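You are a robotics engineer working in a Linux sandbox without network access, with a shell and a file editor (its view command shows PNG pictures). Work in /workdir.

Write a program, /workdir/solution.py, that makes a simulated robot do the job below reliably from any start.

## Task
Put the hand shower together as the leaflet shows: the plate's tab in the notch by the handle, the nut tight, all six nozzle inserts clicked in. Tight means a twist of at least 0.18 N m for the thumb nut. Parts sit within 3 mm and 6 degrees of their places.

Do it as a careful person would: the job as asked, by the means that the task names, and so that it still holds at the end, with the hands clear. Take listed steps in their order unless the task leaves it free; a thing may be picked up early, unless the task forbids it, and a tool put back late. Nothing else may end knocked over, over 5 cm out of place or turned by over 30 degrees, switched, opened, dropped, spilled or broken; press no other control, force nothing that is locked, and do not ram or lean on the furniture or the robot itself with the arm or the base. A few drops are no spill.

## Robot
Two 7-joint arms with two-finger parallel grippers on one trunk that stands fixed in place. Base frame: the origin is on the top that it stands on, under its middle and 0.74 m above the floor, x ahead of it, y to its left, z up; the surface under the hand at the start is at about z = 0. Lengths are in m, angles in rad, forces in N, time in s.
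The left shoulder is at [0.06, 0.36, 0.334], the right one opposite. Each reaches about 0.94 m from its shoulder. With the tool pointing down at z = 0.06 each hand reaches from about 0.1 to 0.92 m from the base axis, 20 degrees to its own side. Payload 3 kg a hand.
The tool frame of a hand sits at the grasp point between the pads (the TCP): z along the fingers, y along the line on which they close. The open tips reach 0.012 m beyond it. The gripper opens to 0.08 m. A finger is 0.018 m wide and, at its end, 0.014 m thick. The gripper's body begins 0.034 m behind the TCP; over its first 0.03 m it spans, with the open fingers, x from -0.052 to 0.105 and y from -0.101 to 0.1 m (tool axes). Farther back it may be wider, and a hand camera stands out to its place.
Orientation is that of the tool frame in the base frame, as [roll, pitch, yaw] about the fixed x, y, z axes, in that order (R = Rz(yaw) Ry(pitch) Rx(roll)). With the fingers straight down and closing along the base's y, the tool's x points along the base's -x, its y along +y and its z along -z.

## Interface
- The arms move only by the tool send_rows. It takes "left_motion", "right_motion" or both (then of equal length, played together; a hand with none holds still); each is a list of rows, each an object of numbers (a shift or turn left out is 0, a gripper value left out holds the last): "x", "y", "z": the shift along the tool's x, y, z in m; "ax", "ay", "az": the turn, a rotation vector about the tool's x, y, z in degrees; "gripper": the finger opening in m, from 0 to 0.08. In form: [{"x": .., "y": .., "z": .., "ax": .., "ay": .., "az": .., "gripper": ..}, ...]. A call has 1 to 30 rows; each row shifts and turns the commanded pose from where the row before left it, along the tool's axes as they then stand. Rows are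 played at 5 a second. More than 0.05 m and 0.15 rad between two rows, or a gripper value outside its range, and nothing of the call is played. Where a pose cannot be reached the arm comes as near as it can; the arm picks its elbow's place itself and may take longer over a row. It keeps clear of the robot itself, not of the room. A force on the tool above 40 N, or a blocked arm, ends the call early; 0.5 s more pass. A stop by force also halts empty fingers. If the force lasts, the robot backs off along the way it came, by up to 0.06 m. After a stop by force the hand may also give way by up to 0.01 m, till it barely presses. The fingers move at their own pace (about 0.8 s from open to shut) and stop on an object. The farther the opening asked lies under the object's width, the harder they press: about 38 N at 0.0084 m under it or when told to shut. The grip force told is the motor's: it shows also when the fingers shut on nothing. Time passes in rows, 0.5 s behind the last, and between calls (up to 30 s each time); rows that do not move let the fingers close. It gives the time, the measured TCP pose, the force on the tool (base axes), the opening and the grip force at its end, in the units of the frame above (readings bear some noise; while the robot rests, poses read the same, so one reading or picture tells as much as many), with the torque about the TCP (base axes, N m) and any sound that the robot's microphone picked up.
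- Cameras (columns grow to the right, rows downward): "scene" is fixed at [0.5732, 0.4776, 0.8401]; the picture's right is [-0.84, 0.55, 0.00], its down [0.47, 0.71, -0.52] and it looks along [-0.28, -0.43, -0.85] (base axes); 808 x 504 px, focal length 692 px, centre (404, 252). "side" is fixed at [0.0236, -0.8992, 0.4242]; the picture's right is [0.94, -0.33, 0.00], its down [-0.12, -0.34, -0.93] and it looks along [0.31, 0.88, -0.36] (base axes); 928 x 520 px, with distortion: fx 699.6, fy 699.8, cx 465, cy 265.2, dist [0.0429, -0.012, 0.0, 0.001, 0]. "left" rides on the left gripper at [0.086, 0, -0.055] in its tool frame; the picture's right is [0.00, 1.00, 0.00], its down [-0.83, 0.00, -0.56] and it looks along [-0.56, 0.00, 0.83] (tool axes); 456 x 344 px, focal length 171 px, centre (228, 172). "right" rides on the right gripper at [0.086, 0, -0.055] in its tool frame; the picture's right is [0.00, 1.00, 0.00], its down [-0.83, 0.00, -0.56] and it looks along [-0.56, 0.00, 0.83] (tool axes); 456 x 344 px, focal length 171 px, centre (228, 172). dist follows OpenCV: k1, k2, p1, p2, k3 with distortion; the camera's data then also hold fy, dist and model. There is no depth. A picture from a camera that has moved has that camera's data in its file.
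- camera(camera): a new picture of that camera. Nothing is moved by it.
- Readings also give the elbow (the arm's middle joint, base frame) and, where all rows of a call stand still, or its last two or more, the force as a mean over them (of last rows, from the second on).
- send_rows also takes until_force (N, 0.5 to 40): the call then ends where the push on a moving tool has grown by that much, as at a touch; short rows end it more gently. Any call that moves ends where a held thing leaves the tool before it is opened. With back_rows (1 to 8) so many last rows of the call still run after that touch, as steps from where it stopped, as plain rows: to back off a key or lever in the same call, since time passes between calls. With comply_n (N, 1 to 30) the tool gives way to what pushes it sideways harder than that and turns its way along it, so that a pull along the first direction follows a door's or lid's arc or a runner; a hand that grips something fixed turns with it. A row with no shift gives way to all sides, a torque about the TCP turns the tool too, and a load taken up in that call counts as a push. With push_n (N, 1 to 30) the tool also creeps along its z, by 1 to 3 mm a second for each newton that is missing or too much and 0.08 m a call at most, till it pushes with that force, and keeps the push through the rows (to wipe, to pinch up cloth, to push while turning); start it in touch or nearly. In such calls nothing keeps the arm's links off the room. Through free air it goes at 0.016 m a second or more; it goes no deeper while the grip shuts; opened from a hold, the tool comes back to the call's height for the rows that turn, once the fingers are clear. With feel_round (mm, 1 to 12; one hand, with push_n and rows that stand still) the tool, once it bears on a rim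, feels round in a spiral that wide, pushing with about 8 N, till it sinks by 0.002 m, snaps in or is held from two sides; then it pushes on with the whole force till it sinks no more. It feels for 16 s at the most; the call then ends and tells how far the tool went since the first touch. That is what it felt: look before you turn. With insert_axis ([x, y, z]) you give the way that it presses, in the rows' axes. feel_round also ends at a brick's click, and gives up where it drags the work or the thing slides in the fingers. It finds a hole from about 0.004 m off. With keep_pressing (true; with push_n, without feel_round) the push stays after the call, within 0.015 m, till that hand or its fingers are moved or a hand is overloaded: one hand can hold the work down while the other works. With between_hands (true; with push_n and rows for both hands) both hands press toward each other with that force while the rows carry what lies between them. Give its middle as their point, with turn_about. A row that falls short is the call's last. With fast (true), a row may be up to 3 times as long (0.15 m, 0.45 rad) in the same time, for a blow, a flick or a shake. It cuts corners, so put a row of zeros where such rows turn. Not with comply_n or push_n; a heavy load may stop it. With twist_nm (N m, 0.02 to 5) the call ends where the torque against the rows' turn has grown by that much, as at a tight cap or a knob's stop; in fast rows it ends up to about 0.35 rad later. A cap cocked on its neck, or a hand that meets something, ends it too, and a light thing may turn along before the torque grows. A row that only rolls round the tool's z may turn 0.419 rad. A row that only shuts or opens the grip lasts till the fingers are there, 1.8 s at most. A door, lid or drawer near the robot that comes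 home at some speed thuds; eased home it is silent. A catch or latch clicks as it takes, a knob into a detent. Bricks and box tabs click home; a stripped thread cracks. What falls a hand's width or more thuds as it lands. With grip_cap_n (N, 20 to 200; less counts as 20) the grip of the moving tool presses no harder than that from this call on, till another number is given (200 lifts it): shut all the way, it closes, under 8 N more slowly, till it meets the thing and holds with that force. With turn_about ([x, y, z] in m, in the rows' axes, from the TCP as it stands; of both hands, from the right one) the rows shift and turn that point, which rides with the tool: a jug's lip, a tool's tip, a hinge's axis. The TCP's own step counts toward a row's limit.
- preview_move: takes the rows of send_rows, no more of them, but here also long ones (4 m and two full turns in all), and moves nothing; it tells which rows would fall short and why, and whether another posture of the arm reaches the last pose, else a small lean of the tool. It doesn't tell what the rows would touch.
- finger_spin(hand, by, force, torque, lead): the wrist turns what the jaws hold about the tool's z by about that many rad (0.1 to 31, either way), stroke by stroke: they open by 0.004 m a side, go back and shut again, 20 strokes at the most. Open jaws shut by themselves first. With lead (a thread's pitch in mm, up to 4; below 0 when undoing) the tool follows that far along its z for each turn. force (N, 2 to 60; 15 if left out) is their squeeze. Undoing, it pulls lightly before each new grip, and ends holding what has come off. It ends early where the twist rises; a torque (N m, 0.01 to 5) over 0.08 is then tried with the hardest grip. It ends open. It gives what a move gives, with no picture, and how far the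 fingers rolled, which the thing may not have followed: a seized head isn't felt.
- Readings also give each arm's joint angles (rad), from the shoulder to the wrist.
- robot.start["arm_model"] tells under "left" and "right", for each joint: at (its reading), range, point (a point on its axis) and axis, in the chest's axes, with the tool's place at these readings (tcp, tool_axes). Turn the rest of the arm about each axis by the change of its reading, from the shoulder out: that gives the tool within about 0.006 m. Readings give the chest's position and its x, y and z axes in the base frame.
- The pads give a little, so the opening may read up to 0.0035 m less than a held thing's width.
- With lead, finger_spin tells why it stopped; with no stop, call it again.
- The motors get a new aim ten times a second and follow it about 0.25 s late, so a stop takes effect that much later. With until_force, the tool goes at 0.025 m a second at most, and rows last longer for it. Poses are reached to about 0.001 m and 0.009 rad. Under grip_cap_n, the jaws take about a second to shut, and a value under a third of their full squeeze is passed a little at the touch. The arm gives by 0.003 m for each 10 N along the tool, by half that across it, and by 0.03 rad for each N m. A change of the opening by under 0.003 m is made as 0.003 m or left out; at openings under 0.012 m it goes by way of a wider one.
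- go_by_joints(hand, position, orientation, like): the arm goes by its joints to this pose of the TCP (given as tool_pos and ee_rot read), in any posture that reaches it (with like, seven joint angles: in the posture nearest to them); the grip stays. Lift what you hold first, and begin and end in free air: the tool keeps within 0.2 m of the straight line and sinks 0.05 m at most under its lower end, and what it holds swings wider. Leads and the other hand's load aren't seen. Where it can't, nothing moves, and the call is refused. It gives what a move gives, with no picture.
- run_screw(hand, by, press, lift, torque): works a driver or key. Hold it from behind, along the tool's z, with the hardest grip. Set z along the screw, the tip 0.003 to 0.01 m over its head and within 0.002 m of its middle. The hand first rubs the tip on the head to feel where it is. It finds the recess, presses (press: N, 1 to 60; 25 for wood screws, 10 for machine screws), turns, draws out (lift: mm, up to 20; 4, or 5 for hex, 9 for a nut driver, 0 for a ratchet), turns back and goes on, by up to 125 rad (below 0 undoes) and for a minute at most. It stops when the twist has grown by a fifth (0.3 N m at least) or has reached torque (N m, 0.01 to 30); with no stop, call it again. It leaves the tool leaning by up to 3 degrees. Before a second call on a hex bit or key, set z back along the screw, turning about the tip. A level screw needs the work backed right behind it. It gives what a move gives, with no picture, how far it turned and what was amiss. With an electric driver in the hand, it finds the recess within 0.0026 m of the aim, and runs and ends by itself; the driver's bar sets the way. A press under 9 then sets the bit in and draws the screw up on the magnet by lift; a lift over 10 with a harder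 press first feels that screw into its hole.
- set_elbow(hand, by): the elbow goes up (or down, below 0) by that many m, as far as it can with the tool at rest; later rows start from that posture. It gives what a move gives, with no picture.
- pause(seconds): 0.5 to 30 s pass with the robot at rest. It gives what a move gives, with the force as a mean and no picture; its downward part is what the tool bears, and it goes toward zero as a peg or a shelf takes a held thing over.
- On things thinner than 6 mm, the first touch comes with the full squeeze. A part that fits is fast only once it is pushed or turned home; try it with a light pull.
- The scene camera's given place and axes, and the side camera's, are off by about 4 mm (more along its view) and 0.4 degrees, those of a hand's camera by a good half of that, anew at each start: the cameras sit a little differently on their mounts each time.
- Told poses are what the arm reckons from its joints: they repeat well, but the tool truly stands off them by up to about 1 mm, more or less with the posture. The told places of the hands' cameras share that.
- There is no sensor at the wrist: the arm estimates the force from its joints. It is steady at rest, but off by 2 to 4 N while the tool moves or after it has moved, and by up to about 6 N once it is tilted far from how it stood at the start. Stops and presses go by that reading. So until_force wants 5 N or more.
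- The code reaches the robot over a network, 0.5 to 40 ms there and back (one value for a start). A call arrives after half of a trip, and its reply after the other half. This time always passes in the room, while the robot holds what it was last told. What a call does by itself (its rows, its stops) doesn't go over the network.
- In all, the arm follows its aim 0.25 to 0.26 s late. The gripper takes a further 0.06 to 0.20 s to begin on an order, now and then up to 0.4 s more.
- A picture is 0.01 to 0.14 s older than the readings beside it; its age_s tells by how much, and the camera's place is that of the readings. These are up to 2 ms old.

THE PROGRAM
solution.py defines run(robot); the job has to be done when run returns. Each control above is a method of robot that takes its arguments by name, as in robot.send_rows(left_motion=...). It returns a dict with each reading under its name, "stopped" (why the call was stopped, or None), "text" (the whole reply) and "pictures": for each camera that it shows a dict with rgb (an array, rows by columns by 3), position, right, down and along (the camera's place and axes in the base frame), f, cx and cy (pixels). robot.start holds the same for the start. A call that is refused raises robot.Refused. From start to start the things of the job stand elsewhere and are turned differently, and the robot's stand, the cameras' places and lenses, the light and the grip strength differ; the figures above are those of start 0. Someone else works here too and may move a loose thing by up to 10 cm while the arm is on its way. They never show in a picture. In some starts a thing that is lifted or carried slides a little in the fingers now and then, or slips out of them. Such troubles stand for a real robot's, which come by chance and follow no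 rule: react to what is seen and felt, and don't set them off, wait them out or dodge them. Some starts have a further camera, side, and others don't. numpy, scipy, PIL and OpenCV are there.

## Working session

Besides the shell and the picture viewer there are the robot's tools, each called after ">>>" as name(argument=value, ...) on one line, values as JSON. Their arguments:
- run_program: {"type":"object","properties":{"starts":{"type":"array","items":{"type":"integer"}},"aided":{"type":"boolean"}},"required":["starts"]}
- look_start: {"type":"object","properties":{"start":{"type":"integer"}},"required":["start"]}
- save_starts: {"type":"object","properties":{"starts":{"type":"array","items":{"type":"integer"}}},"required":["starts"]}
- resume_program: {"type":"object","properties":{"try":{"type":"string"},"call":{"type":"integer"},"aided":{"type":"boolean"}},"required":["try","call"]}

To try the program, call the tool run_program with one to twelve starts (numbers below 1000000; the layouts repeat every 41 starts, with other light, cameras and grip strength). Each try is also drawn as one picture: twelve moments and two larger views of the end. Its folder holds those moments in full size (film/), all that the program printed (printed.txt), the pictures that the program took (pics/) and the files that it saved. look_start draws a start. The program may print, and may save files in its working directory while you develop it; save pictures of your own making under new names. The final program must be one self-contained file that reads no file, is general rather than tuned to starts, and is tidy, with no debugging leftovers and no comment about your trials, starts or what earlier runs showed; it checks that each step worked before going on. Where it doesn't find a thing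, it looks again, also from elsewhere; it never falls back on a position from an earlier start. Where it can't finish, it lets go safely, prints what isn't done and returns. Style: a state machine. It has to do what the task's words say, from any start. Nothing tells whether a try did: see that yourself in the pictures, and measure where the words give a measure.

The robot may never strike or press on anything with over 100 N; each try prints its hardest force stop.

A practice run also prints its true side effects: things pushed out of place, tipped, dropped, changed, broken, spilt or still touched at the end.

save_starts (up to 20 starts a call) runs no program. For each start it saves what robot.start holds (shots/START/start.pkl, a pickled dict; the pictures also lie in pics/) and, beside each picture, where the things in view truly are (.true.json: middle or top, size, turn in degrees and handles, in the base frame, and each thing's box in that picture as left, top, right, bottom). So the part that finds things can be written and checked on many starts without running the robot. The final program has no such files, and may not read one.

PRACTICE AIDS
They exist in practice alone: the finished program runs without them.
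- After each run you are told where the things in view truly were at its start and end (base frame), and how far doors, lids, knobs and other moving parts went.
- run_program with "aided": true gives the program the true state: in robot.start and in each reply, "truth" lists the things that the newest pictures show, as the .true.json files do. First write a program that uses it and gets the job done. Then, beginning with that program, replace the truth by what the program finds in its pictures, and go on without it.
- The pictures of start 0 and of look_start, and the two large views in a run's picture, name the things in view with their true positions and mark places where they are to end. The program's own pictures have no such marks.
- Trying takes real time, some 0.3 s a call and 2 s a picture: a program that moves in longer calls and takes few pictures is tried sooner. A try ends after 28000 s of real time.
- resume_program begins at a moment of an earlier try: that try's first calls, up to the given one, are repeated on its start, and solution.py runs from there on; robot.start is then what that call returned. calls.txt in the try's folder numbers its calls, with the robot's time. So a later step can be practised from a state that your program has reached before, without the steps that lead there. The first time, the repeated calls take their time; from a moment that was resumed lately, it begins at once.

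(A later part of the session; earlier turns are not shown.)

```bash
cd /workdir && cat src/b_vision.py; cat src/z_dev.py
```

```text
# --------------------------------------------------------------------------------------- parts

Place = namedtuple('Place', 'point yaw')    # the middle of a thing's foot, and where it points
# Points of a thing, or of its surroundings, that all have one look.
Mark = namedtuple('Mark', 'look points')
# A round outline with more of a colour inside than outside. Its radius and height are given for
# the side away from the camera, and for the side toward it if they differ there.
Edge = namedtuple('Edge', 'colour far near centre', defaults=[None, np.zeros(3)])
# Marks are the same all round, and the first lies on the thing itself; pointers tell its yaw.
Shape = namedtuple('Shape', 'marks edges pointers', defaults=[()])

LIGHT, PLAIN, BLUE = np.array([[0.7, 0.7, 0.7], [3.7, -7.4, 3.7], [-1.4, 0, 1.4]])


@dataclass(eq=False)
class Part:
    name: str
    radius: float
    height: float
    width: float    # between the fingers
    hold: float     # height of the grasp point over the part's foot
    entry: float    # height of the foot where the part first meets the head
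    seat: float     # height of the foot once the part is fitted
    shape: Shape
    fitted: list = None     # its marks once it is fitted, where the shape's first won't do


def circle(radius, z, centre=0.0, count=24):
    return centre + radius * ray(np.arange(count) * 2 * np.pi / count) + z * UP


def plate_shape(top, empty_holes, *pointers):
    """The face plate with its top at this height, and inserts in all but the empty holes."""
    holes = HOLE_CIRCLE * ray(HOLE_ANGLES)
    edges = [Edge(-LIGHT, (0.006, top), centre=hole) if number in empty_holes
             else Edge(-LIGHT, (0.01, top + 0.009), (0.01, top), hole) for number, hole in enumerate(holes)]
    return Shape([Mark('white', circle(0.052, top)), Mark('table', circle(0.064, top - 0.003))],
                 [Edge(LIGHT, (0.0558, top), (0.0558, top - 0.002)), *edges],
                 [Mark('spot', circle(0.002, top, holes[:, None], 4).reshape(-1, 3)),
                  Mark('white', HOLE_CIRCLE * ray(HOLE_ANGLES + np.pi / 6) + top * UP),
                  Mark('dark', circle(0.002, top, 0.058 * ray(0), 6)), *pointers])


HOLE_ANGLES = np.radians([30, 90, 150, 210, 270, 330])
HOLE_CIRCLE = 0.038
HANDLE_WIDTH = 0.026
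HANDLE = Mark('not table', np.linspace((0.07, 0, 0.024), (0.12, 0, 0.024), 12))
BODY_SHAPE = Shape([Mark('not table', circle(0.051, 0.035)), Mark('table', circle(0.062, 0.035)),
                    Mark('warm', np.linspace((0, 0, 0.035), (0, 0, 0.056), 4))],
                   [Edge(PLAIN, (0.0563, 0.034)), Edge(-LIGHT, (0.0043, 0.0125), centre=0.042 * ray(0))],
                   [HANDLE])
LEAFLET_MARKS = [Mark('not table', np.linspace((0.01, -0.2, 0.02), (0.01, 0.2, 0.02), 21)),
                 Mark('table', np.linspace((-0.012, -0.2, 0), (-0.012, 0.2, 0), 21))] + [
    Mark(look, np.linspace((0.005, side * y, 0.01), (0.03, side * y, 0.057), 4))
    for side in (-1, 1) for look, y in (('not table', 0.198), ('table', 0.222))]

DISC = Part('flow disc', 0.027, 0.009, 0.053, 0.0143, 0.057, 0.012, Shape(
    [Mark('blue', circle(0.0245, 0.009)), Mark('blue', circle(0.012, 0.009)), Mark('table', circle(0.034, 0.005))],
    [Edge(BLUE + 0.5 * LIGHT, (0.027, 0.008))]))
ROTOR = Part('rotor', 0.014, 0.012, 0.027, 0.0143, 0.057, 0.021, Shape(
    [Mark('orange', circle(0.0105, 0.012)), Mark('table', circle(0.022, 0.006))],
    [Edge(-BLUE, (0.0138, 0.012), (0.0138, 0.001))]))
PLATE = Part('face plate', 0.058, 0.019, 0.028, 0.0235, 0.057, 0.030, plate_shape(0.01, range(6)),
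             plate_shape(0.01, range(6)).pointers)
RING = Part('spray ring', 0.0203, 0.008, 0.040, 0.0143, 0.057, 0.040, Shape(
    [Mark('dark', circle(0.0175, 0.006)), Mark('table', circle(0.006, 0.004)), Mark('table', circle(0.028, 0.004))],
    [Edge(PLAIN, (0.0203, 0.008), (0.0203, 0)), Edge(-PLAIN, (0.0148, 0), (0.0148, 0.008))]))
NUT = Part('thumb nut', 0.017, 0.012, 0.033, 0.0143, 0.058, 0.049, Shape(
    [Mark('grey', circle(0.003, 0.012)), Mark('grey', circle(0.012, 0.012)), Mark('table', circle(0.024, 0.008))],
    [Edge(LIGHT + 0.5 * PLAIN, (0.0151, 0.0115), (0.0166, 0.009))]), [Mark('not warm', circle(0.002, 0.008))])
INSERT = Part('nozzle insert', 0.01, 0.017, 0.0185, 0.0215, 0.042, 0.032, Shape(
    [Mark('grey', circle(0.003, 0.017)), Mark('grey', circle(0.007, 0.015)), Mark('warm', circle(0.017, 0.01))],
    [Edge(BLUE, (0.0098, 0.017), (0.0098, 0.009))]), [Mark('spot', circle(0.008, 0.016))])
INSERT_FOOT = 0.006     # as the inserts stand in their board


def leaflet_box(foot):
    """The leaning leaflet and the space behind it; till it is found, all that it might take up."""
    point, yaw = foot or Place(np.array([0.41, -0.12, 0]), 0.0)
    axes = turn(2, yaw) @ turn(1, 0.484)
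    return Box(point + axes @ (0.1, 0, 0.15), (0.1, 0.21 if foot else 0.42, 0.152), axes)


# -------------------------------------------------------------------------------------- vision

CAMERA = np.array([0.086, 0, -0.055])       # in the tool frame
FINGER_ROW, PLATE_ROW = 208, 120            # the fingers, or a held plate, hide the picture from here down
GOOD_MATCH = 0.55


def ramp(values, none, full):
    return np.clip((values - none) / (full - none), 0, 1)


def grid(centre, reach, step):
    """Level points up to reach from the centre."""
    steps = np.arange(-reach, reach + step / 2, step)
    offsets = np.stack(np.meshgrid(steps, steps, [0]), -1).reshape(-1, 3)
    return centre + offsets[np.linalg.norm(offsets, axis=1) < reach + step / 2]


class View:
    """A hand camera's picture, with its colours taken relative to the table's."""

    def __init__(self, picture, mount, load=None):
        self.picture, self.mount = picture, mount
        self.last_row = PLATE_ROW if load is PLATE else FINGER_ROW
        rgb = picture['rgb'].astype(np.float32) + 6
        red, green, blue = np.log(cv2.GaussianBlur(rgb, (0, 0), 0.8)).transpose(2, 0, 1)
        tints = np.stack([(red + green + blue) / 3, green - (red + blue) / 2, blue - red], -1)
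        greenest = np.percentile(tints[:FINGER_ROW, :, 1], 90)
        table = np.median(tints[np.abs(tints[..., 1] - greenest) < 0.05], axis=0)
        light, greener, bluer = (tints - table).transpose(2, 0, 1)
        neutral = table - (0, 0.135, 0.07)
        self.rgb = rgb / np.exp(neutral @ [[1, 1, 1], [-1 / 3, 2 / 3, -1 / 3], [-1 / 2, 0, 1 / 2]])
        untinted = ramp(np.abs(bluer), 0.45, 0.25)
        plain = ramp(greener, -0.04, -0.09)
        darker = cv2.morphologyEx(light, cv2.MORPH_BLACKHAT, np.ones((41, 41)))
        self.looks = {'table': (1 - plain) * untinted, 'spot': ramp(darker, 0.1, 0.25),
                      'blue': ramp(bluer, 0.2, 0.5), 'warm': ramp(bluer, -0.2, -0.4), 'orange': ramp(bluer, -0.5, -0.9),
                      'white': plain * untinted * ramp(light, 0.05, 0.3),
                      'grey': plain * untinted * ramp(light, -0.4, -0.2),
                      'dark': ramp(greener, -0.02, -0.07) * ramp(light, 0.35, 0.1)}
        self.looks.update({f'not {name}': 1 - self.looks[name] for name in ('table', 'warm')})

    def project(self, points, mount=None):
        """Pixel columns and rows of points in the base frame."""
        picture, mount = self.picture, self.mount if mount is None else mount
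        told_axes = np.array([picture['right'], picture['down'], picture['along']]).T
        seen = ((points - picture['position']) @ told_axes - mount[:3]) @ Rotation.from_rotvec(mount[3:]).as_matrix()
        centre = np.array([picture['cx'], picture['cy']]) - 0.5
        return centre + picture['f'] * seen[..., :2] / np.maximum(seen[..., 2:], 1e-3)

    def shows(self, pixels):
        return ((pixels > 0) & (pixels < (self.rgb.shape[1] - 1, self.last_row))).all(-1)

    def match(self, marks, points, yaws=0.0, unseen=0.4):
        """How well each mark is met (0 to 1) by a thing at these points and yaws."""
        scores = []
        for look, spots in marks:
            pixels = self.project(points[..., None, :] + spots @ turn(2, -np.asarray(yaws)))
            shown = self.shows(pixels)
            columns, rows = np.moveaxis(np.where(shown[..., None], pixels + 0.5, 0).astype(int), -1, 0)
            scores.append(np.where(shown, self.looks[look][rows, columns], unseen).mean(-1))
        return np.array(scores)

    def find(self, shape, points, most=1, yaw=None):
        """(score, place) for the best matches among these points. A known yaw stands in for unseen pointers."""
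        scores, found = self.match(shape.marks, points), []
        merit = scores.min(0) + scores.mean(0)
        swings, unseen = (np.arange(-180, 180), 0.4) if yaw is None else (np.arange(-25, 26), 0.9)
        for _ in range(most + 2):
            best = np.argmax(merit)
            if merit[best] < 2 * GOOD_MATCH:
                break
            merit[np.linalg.norm(points - points[best], axis=1) < 0.025] = 0
            place = self.refine([edge for edge in shape.edges if not edge.centre.any()], Place(points[best], yaw or 0.0))
            if place and shape.pointers:
                yaws = place.yaw + np.radians(swings)
                pointing = gaussian_filter(self.match(shape.pointers, place.point, yaws, unseen).mean(0), 2)
                place = self.refine(shape.edges, Place(place.point, yaws[np.argmax(pointing - 1e-4 * np.abs(swings))]))
            if place:
                score = min([*self.match(shape.marks, *place), *self.match(shape.pointers, *place, unseen)])
                found.append((score, place))
        return sorted([match for match in found if match[0] > GOOD_MATCH], key=lambda match: -match[0])[:most]

    def outline(self, edges, place, window):
        """Trace edges to a fraction of a pixel, up to window pixels from where place puts them.

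        Gives their points in the thing's frame, the pixels at which they show, and the normals there.
        """
        point, axes = place.point, turn(2, place.yaw)
        steps = np.arange(-window - 2, window + 2.01, 0.1)
        traces = []
        for colour, far, near, centre in edges:
            outward = circle(1, 0, count=int(np.clip(far[0] * 3000, 16, 96)))
            facing = outward @ ((self.picture['position'] - point) @ axes - centre) > far[0]
            radius, z = np.where(facing[:, None], near or far, far).T[:, :, None]
            rim = centre + radius * outward + z * UP
            pixels = self.project(point + rim @ axes.T)
            along = self.project(point + (rim + 1e-4 * np.cross(UP, outward)) @ axes.T) - pixels
            normals = along[:, ::-1] * (-1, 1) / np.linalg.norm(along, axis=1, keepdims=True)
            lines = pixels[:, None] + steps[:, None] * normals[:, None]
            profiles = map_coordinates(self.rgb @ colour, lines.T[::-1], order=1, mode='nearest').T
            fall = -10 * gaussian_filter(profiles, (0.7, 7), order=(0, 1), mode=('wrap', 'nearest'))[:, 20:-20]
            best = fall.argmax(1)
            sharp = (fall.max(1) > 0.06) & (best > 0) & (best < fall.shape[1] - 1) & self.shows(pixels)
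            traces.append((rim[sharp], (pixels + steps[20 + best, None] * normals)[sharp], normals[sharp]))
        return [np.concatenate(part) for part in zip(*traces)]

    def misses(self, outline, place, mount=None):
        """By how many pixels a thing at this place misses a traced outline."""
        rim, pixels, normals = outline
        return ((self.project(place.point + rim @ turn(2, -place.yaw), mount) - pixels) * normals).sum(1)

    def refine(self, edges, place):
        """The place that fits these edges best, or None where too little of them shows."""
        scale = self.picture['f'] / np.linalg.norm(place.point - self.picture['position'])
        for window in (max(3, 0.008 * scale), 3, 2.5):
            outline, start = self.outline(edges, place, window), place
            if len(outline[0]) < 12:
                return None
            change = least_squares(lambda x: np.append(self.misses(outline, nudged(start, x)), 0.1 * x),
                                   np.zeros(3), loss='soft_l1', f_scale=0.15 * window).x
            place = nudged(start, change)
        return place


def nudged(place, change):
    """A place shifted by so many mm along x and y, and turned by so many degrees."""
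    return Place(place.point + (change[0] / 1000, change[1] / 1000, 0), place.yaw + np.radians(change[2]))


def sight(view, shape, guess, reach):
    """The place of a thing that is up to reach from where it is thought to be, or None."""
    found = view.find(shape, grid(guess.point, reach, 0.002), yaw=guess.yaw)
    return found[0][1] if found else None


def scan(views, shape, foot=0.0, most=1, keep_off=()):
    """The places of such things anywhere in these views, the clearest first."""
    found = []
    for view in views:
        points = grid(at_height(view.picture['position'], foot), 0.33, 0.003)
        for obstacle in keep_off:
            points = points[obstacle.distance(points) > 0.02]
        found += view.find(shape, points, most)
    places = []
    for _, place in sorted(found, key=lambda match: -match[0]):
        if all(apart(place.point, other.point) > 0.025 for other in places):
            places.append(place)
    return places[:most]


def find_leaflet(views):
    """The middle of the leaflet's foot, which faces the robot from the far side of the table."""
    x, y, yaws = np.mgrid[0.38:0.62:0.008, -0.45:0.25:0.012, -0.3:0.31:0.05].reshape(3, -1)
    points = np.stack([x, y, 0 * x], 1)
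    scores = sum(view.match(LEAFLET_MARKS, points, yaws) - 0.4 for view in views)
    best = np.argmax(scores[:2].sum(0) + 0.3 * scores[2:].sum(0))
    return Place(points[best], yaws[best]) if scores[:2, best].min() > 0.4 else None


def fit_mount(views, shape, places):
    """How the camera sits off its told place, from views of one thing; and that thing's place."""
    usual, start = np.array([0.0023, 0.0023, 0.005, 0.0044, 0.0044, 0.0044]), places[0]
    guess = np.append(views[-1].mount / usual, np.zeros(3))

    def misses(x):
        return np.concatenate([0.5 * x[:6]] + [view.misses(outline, nudged(start, x[6:]), usual * x[:6])
                                               for view, outline in zip(views, outlines)])

    for window in (4, 2, 1.5):
        outlines = [view.outline(shape.edges, place, window) for view, place in zip(views, places)]
        guess = least_squares(misses, guess, loss='soft_l1', f_scale=0.3).x
        places = [nudged(start, guess[6:])] * len(views)
        for view in views:
            view.mount = usual * guess[:6]
    if np.median(np.abs(misses(guess))) > 0.5:
        raise Setback('the views do not agree')
    return usual * guess[:6], places[0]


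# ---- development hooks
import pickle, time, inspect, traceback, builtins
np.set_printoptions(precision=4, suppress=True, linewidth=200)
COUNT = [0]
HOVER_LOOK = True


def log(*a):
    with open('x_dev.txt', 'a') as f:
        builtins.print(*a, file=f)


def print(*a):
    log('>>', *a)
    if 'fitted' not in str(a[0]):
        builtins.print(*a)


def install(robot):
    real_camera = robot.camera

    def look(self):
        reply = real_camera(camera=self.hand)
        picture = reply['pictures'][self.hand]
        stack = [f.function for f in inspect.stack()[1:6] if f.function not in ('look_at', 'see_head')]
        e = dict(n=COUNT[0], hand=self.hand, pic=picture, pose=self.pose, width=self.width, stack=stack, q=self.q,
                 truth=reply.get('truth'), load=self.load and self.load.name, t=self.readings['t'], in_hand=JOB.in_hand and tuple(JOB.in_hand),
                 part=JOB.to_fit[0].name if JOB.to_fit else None, left=len(JOB.to_fit), mount=self.mount, head=JOB.head and tuple(JOB.head), empty=list(JOB.empty_holes))
        with open('x_log.pkl', 'ab') as f:
            pickle.dump(e, f)
        log(f'      look {COUNT[0]} {stack[:2]} t={self.readings["t"]}')
        COUNT[0] += 1
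        if self.load and reply.get('truth'):
            p, R = self.pose
            near = [t for t in reply['truth'] if t['name'] == self.load.name and t['centre'][2] > 0.045 and apart(t['centre'], p) < .02]
            for t in near:
                foot = np.array(t['centre']) - self.load.height / 2 * UP - (self.load is PLATE) * .0035 * ray(np.radians(t['yaw']))
                d = ((foot - p) @ R - JOB.in_hand.point) * 1e3
                dy = np.degrees(wrap(np.radians(t['yaw']) - heading_and_lean(R)[0] - JOB.in_hand.yaw)) * (self.load is PLATE)
                log('      SLID' if max(abs(d).max(), abs(dy), t['tilt']) > 1.8 else '      in hand', self.load.name, d.round(1), 'tilt', t['tilt'], 'dyaw', round(dy, 1), 'w', self.width)
        return View(picture, self.mount, self.load)
    Arm.look = look
    real_call = Arm.call

    def call(self, control, **arguments):
        before = self.readings.get('text')
        try:
            return real_call(self, control, **arguments)
        except OutOfReach as e:
            log('      refused', control, str(e)[:50], self.hand, 'from', self.q.round(2), 'to', (np.array(arguments.get('like', 0)) * JOINT_SIGNS[self.hand]).round(2), self.pose[0], np.round(arguments.get('position', 0), 3), 'load', self.load and self.load.name)
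            raise
        finally:
            text = self.readings.get('text') or ''
            if self.planner.obstacles:
                centres, radii = self.planner.balls(self.q[None])
                gaps = [(o.distance(centres) - radii).min() for o in self.planner.obstacles[:9]]
                if min(gaps) < 0.012 or self.planner.slack(self.q[None]).min() < -0.1:
                    log('      close', self.hand, control, int(np.argmin(gaps)), round(min(gaps), 3), self.q.round(2))
            if text is not before:
                notes = [l for l in text.split('\n') if l and not l.startswith(('left_', 'right_', 'chest', 't:', 'left joints', 'right joints'))]
                special = {k: v for k, v in arguments.items() if k in ('until_force', 'push_n', 'feel_round')}
                if notes or special:
                    log('      note', self.hand, control, special, self.readings['t'], self.pose[0], self.readings[self.hand + '_force'], 'w', self.width, [n[:230] for n in notes])
    Arm.call = call
    real_line_up = Job.line_up

    def line_up(self):
        seat = real_line_up(self)
        log('      seat', seat[0])
        if HOVER_LOOK:
            self.arm.look()
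        return seat
    Job.line_up = line_up
    for name in ('start survey_table calibrate_left pick lift_out set_down put_on_stud check slide_body calibrate_right fetch_nut '
                 'hold_handle screw_down put_in_hole press_home grip_again finish give_up').split():
        def wrap_state(f, name=name):
            def g(self):
                log(f'== {name} {self.to_fit[0].name if self.to_fit else ""} t={self.left.readings["t"]} cpu={time.process_time():.0f} turns={self.nut_turns:.2f}')
                return f(self)
            g.__name__ = name
            return g
        if hasattr(Job, name):
            setattr(Job, name, wrap_state(getattr(Job, name)))


def run(robot):
    global JOB
    if not hasattr(Job, 'installed'):
        install(robot)
        Job.installed = True
    JOB = Job(robot)
    JOB.run()
```

```bash
cd /workdir && cat src/a_motion.py
```

```text
"""Put the hand shower together with two arms and their hand cameras.

The left hand stacks the flow disc, rotor, face plate and spray ring on the body's stud and slides
the body to where both arms reach it. The right hand hands the thumb nut over and holds the handle
while the left screws the nut down, then clicks the six inserts in. Lengths are in m, angles in rad.
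"""
import re
from collections import namedtuple
from dataclasses import dataclass

import cv2
import numpy as np
from scipy.ndimage import gaussian_filter, map_coordinates
from scipy.optimize import least_squares
from scipy.spatial.transform import Rotation

UP = np.array([0.0, 0.0, 1.0])


class Setback(Exception):
    """A step did not work; the state machine decides what to try next."""


class OutOfReach(Setback):
    """No clear posture of the arm does the move."""


# ------------------------------------------------------------------------------------ geometry

def turn(axis, angle):
    """Rotation matrices about the x (0), y (1) or z (2) axis, for one angle or an array of them."""
    angle = np.asarray(angle, float)
    i, j = (axis + 1) % 3, (axis + 2) % 3
    matrix = np.zeros(angle.shape + (3, 3))
    matrix[..., axis, axis] = 1
    matrix[..., i, i] = matrix[..., j, j] = np.cos(angle)
    matrix[..., j, i], matrix[..., i, j] = np.sin(angle), -np.sin(angle)
    return matrix


def ray(angle):
    """Level unit vectors at these angles from the x axis."""
    angle = np.asarray(angle, float)
    return np.stack([np.cos(angle), np.sin(angle), np.zeros_like(angle)], -1)


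def bearing(vector):
    return np.arctan2(vector[1], vector[0])


def wrap(angle):
    return (angle + np.pi) % (2 * np.pi) - np.pi


def at_height(point, z):
    return np.array([point[0], point[1], z])


def apart(a, b):
    """Level distance between two points."""
    return np.hypot(a[0] - b[0], a[1] - b[1])


def pointing_down(heading, lean=0.0):
    """Tool axes with the camera on the side of heading; a positive lean lifts the camera."""
    return turn(2, heading) @ np.diag([1.0, -1.0, -1.0]) @ turn(1, lean)


def heading_and_lean(axes):
    return bearing(axes[:, 0]), np.arcsin(axes[2, 0])


def raised(pose, height):
    return pose[0] + height * UP, pose[1]


def backed(pose, distance):
    return pose[0] - distance * pose[1][:, 2], pose[1]


def between(a, b, share):
    """The pose that lies this share of the way from pose a to pose b."""
    swing = Rotation.from_matrix(a[1].T @ b[1]).as_rotvec()
    return a[0] + share * (b[0] - a[0]), a[1] @ Rotation.from_rotvec(share * swing).as_matrix()


def gap(a, b):
    """Distance and angle between two poses."""
    return np.linalg.norm(b[0] - a[0]), Rotation.from_matrix(a[1].T @ b[1]).magnitude()


class Box(namedtuple('Box', 'centre half axes', defaults=[np.eye(3)])):
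    def distance(self, points):
        out = np.abs((points - self.centre) @ self.axes) - self.half
        return np.linalg.norm(np.maximum(out, 0), axis=-1) + np.minimum(out.max(-1), 0)


class Post(namedtuple('Post', 'centre radius foot top')):
    """An upright cylinder."""

    def distance(self, points):
        side = np.hypot(points[..., 0] - self.centre[0], points[..., 1] - self.centre[1]) - self.radius
        ends = np.maximum(self.foot - points[..., 2], points[..., 2] - self.top)
        return np.hypot(np.maximum(side, 0), np.maximum(ends, 0)) + np.minimum(np.maximum(side, ends), 0)


# Walls, the shelf over the table, and the robot's mast with its foot and clamp.
FIXTURES = [
    Box((1.22, 0, 0), (0.5, 2, 2)), Box((0, 1.1, 0), (2, 0.5, 2)), Box((0, -1.4, 0), (2, 0.5, 2)),
    Box((0.95, 0, 1.14), (0.5, 2, 0.5)),
    Post((0, 0), 0.052, 0, 0.055), Post((0, 0), 0.035, 0, 0.13),
    Box((0, 0, 0.097), (0.083, 0.023, 0.011)),
    Box((-0.08, 0, 0.37), (0.02, 0.02, 0.28), turn(1, -0.32)),
]


# ---------------------------------------------------------------------------------- kinematics

JOINT_AXES = (2, 1, 2, 1, 2, 1, 2)
LINKS = np.array([[0, 0, 0], [0, 0, 0], [0.0825, 0, 0.316], [-0.0825, 0, 0.384], [0, 0, 0],
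                  [-0.088, 0, 0], [0, 0, 0.207]])
JOINT_SIGNS = {'right': np.ones(7), 'left': np.array([-1.0, 1, -1, 1, -1, 1, -1])}
# Balls that cover an arm: link, place from the link's far end, radius.
BALLS = (
    [(1, (0, y, 0), 0.062) for y in (-0.07, 0.07)] + [(1, (0, 0, z), 0.062) for z in (0.1, 0.19)]
    + [(2, (-0.06, 0, -0.05), 0.06)] + [(2, (0, y, 0), 0.06) for y in (-0.05, 0.05)]
    + [(3, (0, 0, z), 0.058) for z in (-0.29, -0.21)]
    + [(4, (0, y, z), r) for y in (-0.055, 0.055) for z, r in ((-0.11, 0.045), (0, 0.055))]
    + [(5, (0, 0, z), 0.049) for z in (-0.01, 0.04)]
    + [(6, (0, 0, -0.125), 0.046), (6, (-0.056, 0, -0.122), 0.03)]
    + [(6, (0, y, -0.066), 0.032) for y in (-0.07, -0.035, 0, 0.035, 0.07)]
    + [(6, (0, y, -0.095), 0.032) for y in (-0.07, 0.07)]
    + [(6, (0.05, 0, -0.08), 0.016), (6, (0.088, 0, -0.058), 0.019)])


def chain(shoulder, q):
    """Far ends and axes of the seven links, for postures q of shape (n, 7)."""
    end, axes, links = shoulder, np.eye(3), []
    for joint, (axis, link) in enumerate(zip(JOINT_AXES, LINKS)):
        axes = axes @ turn(axis, q[:, joint])
        end = end + axes @ link
        links.append((end, axes))
    return links


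def postures(shoulder, limits, point, axes):
    """The postures that put the tool at this pose, found along a sweep of the last joint."""
    q7 = np.tile(np.arange(*limits[6], 0.02), 4)
    wrist_branch = np.repeat([1, 1, -1, -1], len(q7) // 4)
    shoulder_branch = np.repeat([1, -1, 1, -1], len(q7) // 4)
    link6 = axes @ turn(2, -q7)
    span = point - axes @ LINKS[6] - link6 @ LINKS[5] - shoulder
    upper, fore = np.linalg.norm(LINKS[2:4], axis=1)
    with np.errstate(invalid='ignore'):
        q4 = np.arccos(((span ** 2).sum(1) - upper ** 2 - fore ** 2) / (2 * upper * fore))
        q4 += np.arcsin(LINKS[2, 0] / upper) - np.arcsin(LINKS[3, 0] / fore)
        span4 = turn(1, -q4) @ LINKS[2] + LINKS[3]
        span6 = np.einsum('nji,nj->ni', link6, span)
        q6 = np.arctan2(-span6[:, 0], span6[:, 2])
        q6 += wrist_branch * np.arccos(span4[:, 2] / np.hypot(span6[:, 0], span6[:, 2]))
        q6 = wrap(q6 - 1.5) + 1.5
        span5 = np.einsum('nij,nj->ni', turn(1, q6), span6) * np.sign(span4[:, :1])
        q5 = -np.arctan2(span5[:, 1], span5[:, 0])
        link3 = link6 @ turn(1, -q6) @ turn(2, -q5) @ turn(1, -q4)
        q2 = shoulder_branch * np.arccos(np.clip(link3[:, 2, 2], -1, 1))
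        link3 = link3 * shoulder_branch[:, None, None]
        q = np.stack([np.arctan2(link3[:, 1, 2], link3[:, 0, 2]), q2,
                      np.arctan2(link3[:, 2, 1], -link3[:, 2, 0]), q4, q5, q6, q7], 1)
    return q[((q > limits[:, 0]) & (q < limits[:, 1])).all(1)]


def follow(shoulder, q, points, axes):
    """Postures near q that put the tool at the given poses, and by how much they miss them."""
    for _ in range(4):
        links = chain(shoulder, q)
        tool, tool_axes = links[-1]
        error = np.hstack([points - tool, 0.5 * np.cross(tool_axes, axes, axis=1).sum(2)])
        jacobian = np.empty((len(q), 6, 7))
        for joint, axis in enumerate(JOINT_AXES):
            direction = links[joint][1][:, :, axis]
            jacobian[:, :3, joint] = np.cross(direction, tool - links[max(joint - 1, 0)][0])
            jacobian[:, 3:, joint] = direction
        pull = np.linalg.solve(jacobian @ jacobian.transpose(0, 2, 1) + 1e-4 * np.eye(6), error[..., None])
        q = q + (jacobian.transpose(0, 2, 1) @ pull)[..., 0]
    return q, np.linalg.norm(error, axis=1)


class Planner:
    """Chooses postures for one arm, and joint paths between them that keep clear of the room."""

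    TRAVEL_FLOOR = 0.06     # between places the arm stays above all that lies on the table
    TRAVEL_GAP = 0.02

    def __init__(self, hand, model):
        self.shoulder = np.array(model['point'][1]) + 0.334 * UP
        self.limits = np.sort(np.array(model['range']) * JOINT_SIGNS[hand][:, None], axis=1)
        self.limits[1, 0] = -1.15           # leaning farther back, the arm folds onto itself
        self.limits[6] += (0.2, -0.2)       # at the last joint's stop the elbow would swing out
        self.base = [Post(self.shoulder, 0.09, 0, 0.06), Post(self.shoulder, 0.114, 0.055, 0.1),
                     Post(self.shoulder, 0.058, 0, 0.38)]
        self.obstacles = []
        self.other_arm = np.empty((0, 3)), np.empty(0)
        self.opening = 0.08
        self.load_radius = 0.0
        self.random = np.random.default_rng(0)

    def tool_pose(self, q):
        point, axes = chain(self.shoulder, q[None])[-1]
        return point[0], axes[0]

    def balls(self, q):
        """Centres (n, balls, 3) and radii of the balls round the arm, its fingers and its load."""
        half = self.opening / 2
        balls = BALLS + [(6, (0, side * (half + out), z), radius) for side in (-1, 1)
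                         for out, z, radius in ((0.007, 0, 0.01), (0.016, -0.022, 0.012))]
        if self.load_radius > 0.02:
            balls += [(6, (self.load_radius - 0.01) * ray(a), 0.01) for a in np.arange(8) * np.pi / 4]
        links = chain(self.shoulder, q)
        centres = np.stack([links[k][0] + links[k][1] @ np.array(place) for k, place, _ in balls], 1)
        return centres, np.array([radius for _, _, radius in balls])

    def clearance(self, q):
        """For each posture, the least gap to an obstacle and the height of its lowest point."""
        centres, radii = self.balls(q)
        gaps = np.min([obstacle.distance(centres) for obstacle in self.obstacles], axis=0)
        outer = [k for k, ball in enumerate(BALLS) if ball[0] >= 4][0]
        for post in self.base:
            gaps[:, outer:] = np.minimum(gaps[:, outer:], post.distance(centres[:, outer:]))
        for centre, radius in zip(*self.other_arm):
            gaps = np.minimum(gaps, np.linalg.norm(centres - centre, axis=2) - radius - 0.01)
        return (gaps - radii).min(1), (centres[..., 2] - radii).min(1)

    def slack(self, q):
        """How far each joint is from its nearer stop."""
        return np.minimum(q - self.limits[:, 0], self.limits[:, 1] - q)

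    def strain(self, q):
        return (0.04 / np.maximum(self.slack(q), 0.005)).sum(1) + 0.3 * q[:, 2] ** 2

    def rank(self, routes, q_now):
        """{route number: (cost, first posture)} for the routes that the arm can follow.

        A route is a list of tool poses, joined by straight moves; all have equally many.
        """
        numbers, entries = [], []
        for number, route in enumerate(routes):
            q = postures(self.shoulder, self.limits, *route[0])
            q = q[(np.abs(q[:, 0]) < 2.4) & (np.abs(q[:, 2]) < 2.0)]
            for family in (q[np.abs(q[:, 4]) < 1.5], q[np.abs(q[:, 4]) >= 1.5]):
                cost = self.strain(family) + 0.3 * np.abs(family - q_now).max(1, initial=0)
                best = family[np.argsort(cost)[[k * k for k in range(16) if k * k < len(cost)]]]
                numbers += [number] * len(best)
                entries += list(best)
        if not entries:
            return {}
        numbers, entries = np.array(numbers), np.array(entries)
        q, strain = entries, self.strain(entries)
        room, height = self.clearance(q)
        good = height > self.TRAVEL_FLOOR
        for leg in range(1, len(routes[0])):
            for share in (1 / 3, 2 / 3, 1):
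                poses = [between(route[leg - 1], route[leg], share) for route in routes]
                q, miss = follow(self.shoulder, q, *(np.array(part)[numbers] for part in zip(*poses)))
                gaps, height = self.clearance(q)
                good &= (miss < 0.002) & (height > 0.001) & (self.slack(q).min(1) > 0.04)
                room, strain = np.minimum(room, gaps), np.maximum(strain, self.strain(q))
        good &= room > 0.001
        cost = strain + 0.3 * np.abs(entries - q_now).max(1) + 2 * np.maximum(1 - room / 0.035, 0) ** 2
        ranked = {}
        for k in np.argsort(cost):
            if good[k]:
                ranked.setdefault(numbers[k], (cost[k], entries[k]))
        return ranked

    def path(self, start, goal):
        """Postures from start to goal with clear straight joint moves between them."""
        ends = np.array([start, goal])
        end_room, end_height = self.clearance(ends)

        def clear(a, b):
            q = np.linspace(a, b, 2 + int(np.abs(b - a).max() / 0.04))
            away = 0.03 * np.abs(q[:, None] - ends).max(2) - 0.004
            room, height = self.clearance(q)
            return ((room > np.minimum((end_room + away).min(1), self.TRAVEL_GAP))
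                    & (height > np.minimum((end_height + away).min(1), self.TRAVEL_FLOOR))
                    & (chain(self.shoulder, q)[-1][1][:, 2, 2] < -0.6)).all()

        if clear(start, goal):
            return [start, goal]
        trees = [[[start]], [[goal]]]
        for attempt in range(1500):
            grown, other = trees[attempt % 2], trees[1 - attempt % 2]
            aim = start + self.random.uniform(-0.2, 1.2) * (goal - start) + self.random.normal(0, 0.45, 7)
            aim = np.clip(aim, self.limits[:, 0] + 0.06, self.limits[:, 1] - 0.06)
            branch = min(grown, key=lambda b: np.abs(b[-1] - aim).sum())
            tip = branch[-1] + (aim - branch[-1]) * min(1, 0.5 / np.abs(aim - branch[-1]).max())
            if clear(branch[-1], tip):
                grown.append(branch + [tip])
                nearest = min(other, key=lambda b: np.abs(b[-1] - tip).sum())
                if clear(tip, nearest[-1]):
                    way = branch + [tip] + nearest[::-1]
                    return self.shorten(way[::-1] if attempt % 2 else way, clear)
        raise OutOfReach('no clear path')

    def shorten(self, way, clear):
        """Leave out the corners of a path, or pull them in, as far as it stays clear."""
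        for share in (1, 0.5, 1, 0.5, 0.25, 1, 0.25):
            k = 1
            while k < len(way) - 1:
                corner = way[k] + share * ((way[k - 1] + way[k + 1]) / 2 - way[k])
                if clear(way[k - 1], corner) and clear(corner, way[k + 1]):
                    way[k:k + 1] = [] if share == 1 else [corner]
                    k -= share == 1
                k += 1
        return way
```

```bash
cd /workdir && cat runs/023_start2/x_dev.txt | cut -c1-220 | head -120
```

```text
== start flow disc t=0.0 cpu=1 turns=0.00
== survey_table flow disc t=6.4 cpu=1 turns=0.00
      look 0 ['survey', 'survey_table'] t=8.5
      look 1 ['survey', 'survey_table'] t=10.3
      look 2 ['survey', 'survey_table'] t=12.0
== calibrate_left flow disc t=12.0 cpu=6 turns=0.00
      look 3 ['calibrate', 'calibrate_left'] t=19.3
      look 4 ['calibrate', 'calibrate_left'] t=21.3
      look 5 ['calibrate', 'calibrate_left'] t=23.3
      look 6 ['calibrate', 'calibrate_left'] t=29.6
== pick flow disc t=29.6 cpu=7 turns=0.00
      look 7 ['take', 'pick'] t=32.0
      note left send_rows {'until_force': 10} 35.9 [0.2042 0.0302 0.014 ] [-0.3, -1.5, 0.1] w 0.0731 []
== put_on_stud flow disc t=38.9 cpu=8 turns=0.00
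      look 8 ['line_up', 'line_up'] t=40.4
      in hand flow disc [ 0.5 -0.3  0.4] tilt 0 dyaw -0.0 w 0.0528
      seat [ 0.2021 -0.1367  0.026 ]
      look 9 ['line_up', 'put_on_stud'] t=44.0
      in hand flow disc [ 0.8 -0.5  1. ] tilt 0 dyaw -0.0 w 0.0528
      note left send_rows {'until_force': 8} 45.3 [ 0.2025 -0.1369  0.0682] [0.1, -0.6, -0.6] w 0.0528 ["stopped in row 3 (left hand): the force on the tool changed by as much as was asked; the commanded pose now lies on
      note left send_rows {'push_n': 8, 'feel_round': 3} 65.0 [ 0.2025 -0.1344  0.0265] [-1.2, -2.4, 7.3] w 0.0528 ['the left tool went since the first touch: [0.0001, 0.0035, 0.0001]']
== check flow disc t=67.5 cpu=8 turns=0.00
      look 10 ['find_head', 'check'] t=68.6
>> flow disc fitted
== pick rotor t=68.6 cpu=8 turns=0.00
      look 11 ['take', 'pick'] t=77.4
      note left send_rows {'until_force': 10} 80.7 [0.112  0.0915 0.0146] [0.3, 0.0, 0.3] w 0.0469 []
== put_on_stud rotor t=83.0 cpu=9 turns=0.00
      refused go_by_joints it found no way there; nothing moved left from [-1.95  0.27  0.94  2.37  2.   -0.28 -0.88] to [-1.46  0.3   0.31  2.26  1.08  0.2  -0.49] [ 0.2241 -0.0936  0.1658] [ 0.272 -0.196  0.168] load r
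      look 12 ['line_up', 'line_up'] t=89.3
      SLID rotor [0.9 1.2 7.1] tilt 0 dyaw -0.0 w 0.0262
      seat [ 0.2027 -0.1351  0.0356]
      look 13 ['line_up', 'put_on_stud'] t=92.8
      SLID rotor [1.2 0.6 7.4] tilt 0 dyaw -0.0 w 0.0262
      note left send_rows {'until_force': 8} 95.3 [ 0.203  -0.1356  0.0433] [0.4, -0.6, 0.7] w 0.0262 ["stopped in row 10 (left hand): the force on the tool changed by as much as was asked; the commanded pose now lies on
      note left send_rows {'push_n': 8, 'feel_round': 3} 112.2 [ 0.2029 -0.1332  0.043 ] [-2.7, -1.3, 8.6] w 0.0262 ['the left tool went since the first touch: [-0.0001, 0.0026, -0.0001]']
>> put_on_stud: the rotor does not go down
== put_on_stud rotor t=113.2 cpu=9 turns=0.00
      look 14 ['line_up', 'line_up'] t=114.6
      SLID rotor [0.6 0.9 8.6] tilt 0 dyaw -0.0 w 0.0262
      seat [ 0.2037 -0.1311  0.0356]
      look 15 ['line_up', 'put_on_stud'] t=116.7
      SLID rotor [0.6 1.  8.9] tilt 0 dyaw -0.0 w 0.0262
      note left send_rows {'until_force': 8} 119.5 [ 0.2043 -0.1318  0.0437] [0.8, -1.4, 0.9] w 0.0262 ["stopped in row 11 (left hand): the force on the tool changed by as much as was asked; the commanded pose now lies o
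      note left send_rows {'push_n': 8, 'feel_round': 3} 136.6 [ 0.2072 -0.1321  0.0437] [0.4, 1.2, 7.7] w 0.0262 ['the left tool went since the first touch: [0.0028, 0.0, -0.0002]']
>> put_on_stud: the rotor does not go down
== put_on_stud rotor t=138.2 cpu=9 turns=0.00
      look 16 ['line_up', 'line_up'] t=139.7
      SLID rotor [1.3 0.6 8.7] tilt 0 dyaw -0.0 w 0.0262
      seat [ 0.2066 -0.1312  0.0356]
      look 17 ['line_up', 'put_on_stud'] t=143.1
      SLID rotor [1.5 1.5 8.2] tilt 0 dyaw -0.0 w 0.0262
      note left send_rows {'until_force': 8} 145.7 [ 0.2067 -0.1307  0.0435] [1.0, -0.6, 1.3] w 0.0262 ["stopped in row 10 (left hand): the force on the tool changed by as much as was asked; the commanded pose now lies o
      note left send_rows {'push_n': 8, 'feel_round': 3} 162.7 [ 0.2095 -0.1306  0.0436] [-1.1, 1.6, 9.3] w 0.0262 ['the left tool went since the first touch: [0.0029, 0.0005, -0.0001]']
>> put_on_stud: the rotor does not go down
== put_on_stud rotor t=163.6 cpu=10 turns=0.00
      look 18 ['line_up', 'line_up'] t=164.8
      SLID rotor [1.1 0.4 8.5] tilt 0 dyaw -0.0 w 0.0262
      seat [ 0.2104 -0.1294  0.0356]
      look 19 ['line_up', 'put_on_stud'] t=168.3
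      SLID rotor [1.3 1.3 8.3] tilt 0 dyaw -0.0 w 0.0262
      note left send_rows {'until_force': 8} 170.9 [ 0.2107 -0.1298  0.0433] [-1.0, -0.8, 0.7] w 0.0262 ["stopped in row 10 (left hand): the force on the tool changed by as much as was asked; the commanded pose now lies 
      note left send_rows {'push_n': 8, 'feel_round': 3} 187.8 [ 0.2133 -0.1288  0.0435] [0.0, -0.5, 6.9] w 0.0262 ['the left tool went since the first touch: [0.0026, 0.001, -0.0001]']
>> put_on_stud: the rotor does not go down
== put_on_stud rotor t=188.9 cpu=10 turns=0.00
      look 20 ['line_up', 'line_up'] t=190.1
      SLID rotor [1.2 0.7 8.1] tilt 1 dyaw -0.0 w 0.0262
      seat [ 0.2135 -0.1279  0.0356]
      look 21 ['line_up', 'put_on_stud'] t=192.9
      SLID rotor [1.6 1.  7.9] tilt 0 dyaw -0.0 w 0.0262
      note left send_rows {'until_force': 8} 195.5 [ 0.2139 -0.1285  0.0434] [0.1, -0.1, 0.3] w 0.0262 ["stopped in row 10 (left hand): the force on the tool changed by as much as was asked; the commanded pose now lies o
      note left send_rows {'push_n': 8, 'feel_round': 3} 212.4 [ 0.2167 -0.1279  0.0431] [-1.8, 2.6, 9.4] w 0.0262 ['the left tool went since the first touch: [0.0026, 0.0012, -0.0001]']
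>> put_on_stud: the rotor does not go down
== put_on_stud rotor t=213.5 cpu=10 turns=0.00
      look 22 ['line_up', 'line_up'] t=214.7
      SLID rotor [1.6 0.4 7.3] tilt 0 dyaw -0.0 w 0.0262
      seat [ 0.2168 -0.1273  0.0356]
      look 23 ['line_up', 'put_on_stud'] t=218.1
      SLID rotor [1.4 1.  8.2] tilt 0 dyaw -0.0 w 0.0262
      note left send_rows {'until_force': 8} 220.8 [ 0.217  -0.1275  0.0434] [-0.1, -1.4, 1.0] w 0.0262 ["stopped in row 10 (left hand): the force on the tool changed by as much as was asked; the commanded pose now lies 
      note left send_rows {'push_n': 8, 'feel_round': 3} 237.9 [ 0.2173 -0.1252  0.0434] [-1.3, -1.6, 9.5] w 0.0262 ['the left tool went since the first touch: [0.0001, 0.0027, -0.0001]']
>> put_on_stud: the rotor does not go down
== put_on_stud rotor t=238.8 cpu=11 turns=0.00
      look 24 ['line_up', 'line_up'] t=240.3
      SLID rotor [0.8 0.4 7.3] tilt 0 dyaw -0.0 w 0.0262
      seat [ 0.2174 -0.1231  0.0356]
      look 25 ['line_up', 'put_on_stud'] t=243.9
      SLID rotor [1.2 1.7 7.4] tilt 0 dyaw -0.0 w 0.0262
      note left send_rows {'until_force': 8} 246.6 [ 0.2171 -0.1234  0.0432] [0.4, -1.1, 0.8] w 0.0262 ["stopped in row 11 (left hand): the force on the tool changed by as much as was asked; the commanded pose now lies o
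      note left send_rows {'push_n': 8, 'feel_round': 3} 263.7 [ 0.22   -0.1233  0.0431] [-1.5, 0.4, 9.7] w 0.0262 ['the left tool went since the first touch: [0.0029, 0.0001, -0.0001]']
>> put_on_stud: the rotor does not go down
== put_on_stud rotor t=264.6 cpu=11 turns=0.00
      look 26 ['line_up', 'line_up'] t=266.4
      SLID rotor [-0.2  0.5  7.3] tilt 0 dyaw -0.0 w 0.0262
      seat [ 0.2199 -0.1217  0.0356]
      look 27 ['line_up', 'put_on_stud'] t=269.8
      SLID rotor [-0.3  0.7  7.5] tilt 0 dyaw -0.0 w 0.0262
      note left send_rows {'until_force': 8} 272.5 [ 0.2202 -0.1219  0.0432] [0.7, -2.2, -0.8] w 0.0262 ["stopped in row 11 (left hand): the force on the tool changed by as much as was asked; the commanded pose now lies 
      note left send_rows {'push_n': 8, 'feel_round': 3} 289.7 [ 0.2211 -0.1193  0.0431] [-1.7, -2.3, 5.7] w 0.0262 ['the left tool went since the first touch: [0.0008, 0.0031, 0.0]']
>> put_on_stud: the rotor does not go down
== put_on_stud rotor t=291.3 cpu=11 turns=0.00
      look 28 ['line_up', 'line_up'] t=292.9
      SLID rotor [1.5 1.1 7.6] tilt 0 dyaw -0.0 w 0.0262
      seat [ 0.2212 -0.1182  0.0356]
      look 29 ['line_up', 'put_on_stud'] t=296.5
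      SLID rotor [0.9 1.4 7.6] tilt 0 dyaw -0.0 w 0.0262
      note left send_rows {'until_force': 8} 299.2 [ 0.2213 -0.1188  0.0431] [-0.2, -1.3, 0.0] w 0.0262 ["stopped in row 11 (left hand): the force on the tool changed by as much as was asked; the commanded pose now lies 
      note left send_rows {'push_n': 8, 'feel_round': 3} 316.3 [ 0.2224 -0.1154  0.0431] [-1.9, -2.5, 8.8] w 0.0262 ['the left tool went since the first touch: [0.0008, 0.0034, -0.0001]']
>> put_on_stud: the rotor does not go down
== put_on_stud rotor t=318.0 cpu=12 turns=0.00
      look 30 ['line_up', 'line_up'] t=319.4
      SLID rotor [0.6 0.5 7. ] tilt 0 dyaw -0.0 w 0.0262
      note left send_rows {} 320.6 [ 0.2215 -0.1132  0.0796] [0.2, -1.3, -0.1] w 0.0 ['stopped in row 3 (left hand): the held thing left the tool; the commanded pose is now the measured one']
>> put_on_stud: the rotor left the fingers
== give_up rotor t=322.4 cpu=12 turns=0.00
>> Not done: rotor, face plate, spray ring, thumb nut, nozzle insert, nozzle insert, nozzle insert, nozzle insert, nozzle insert, nozzle insert
```

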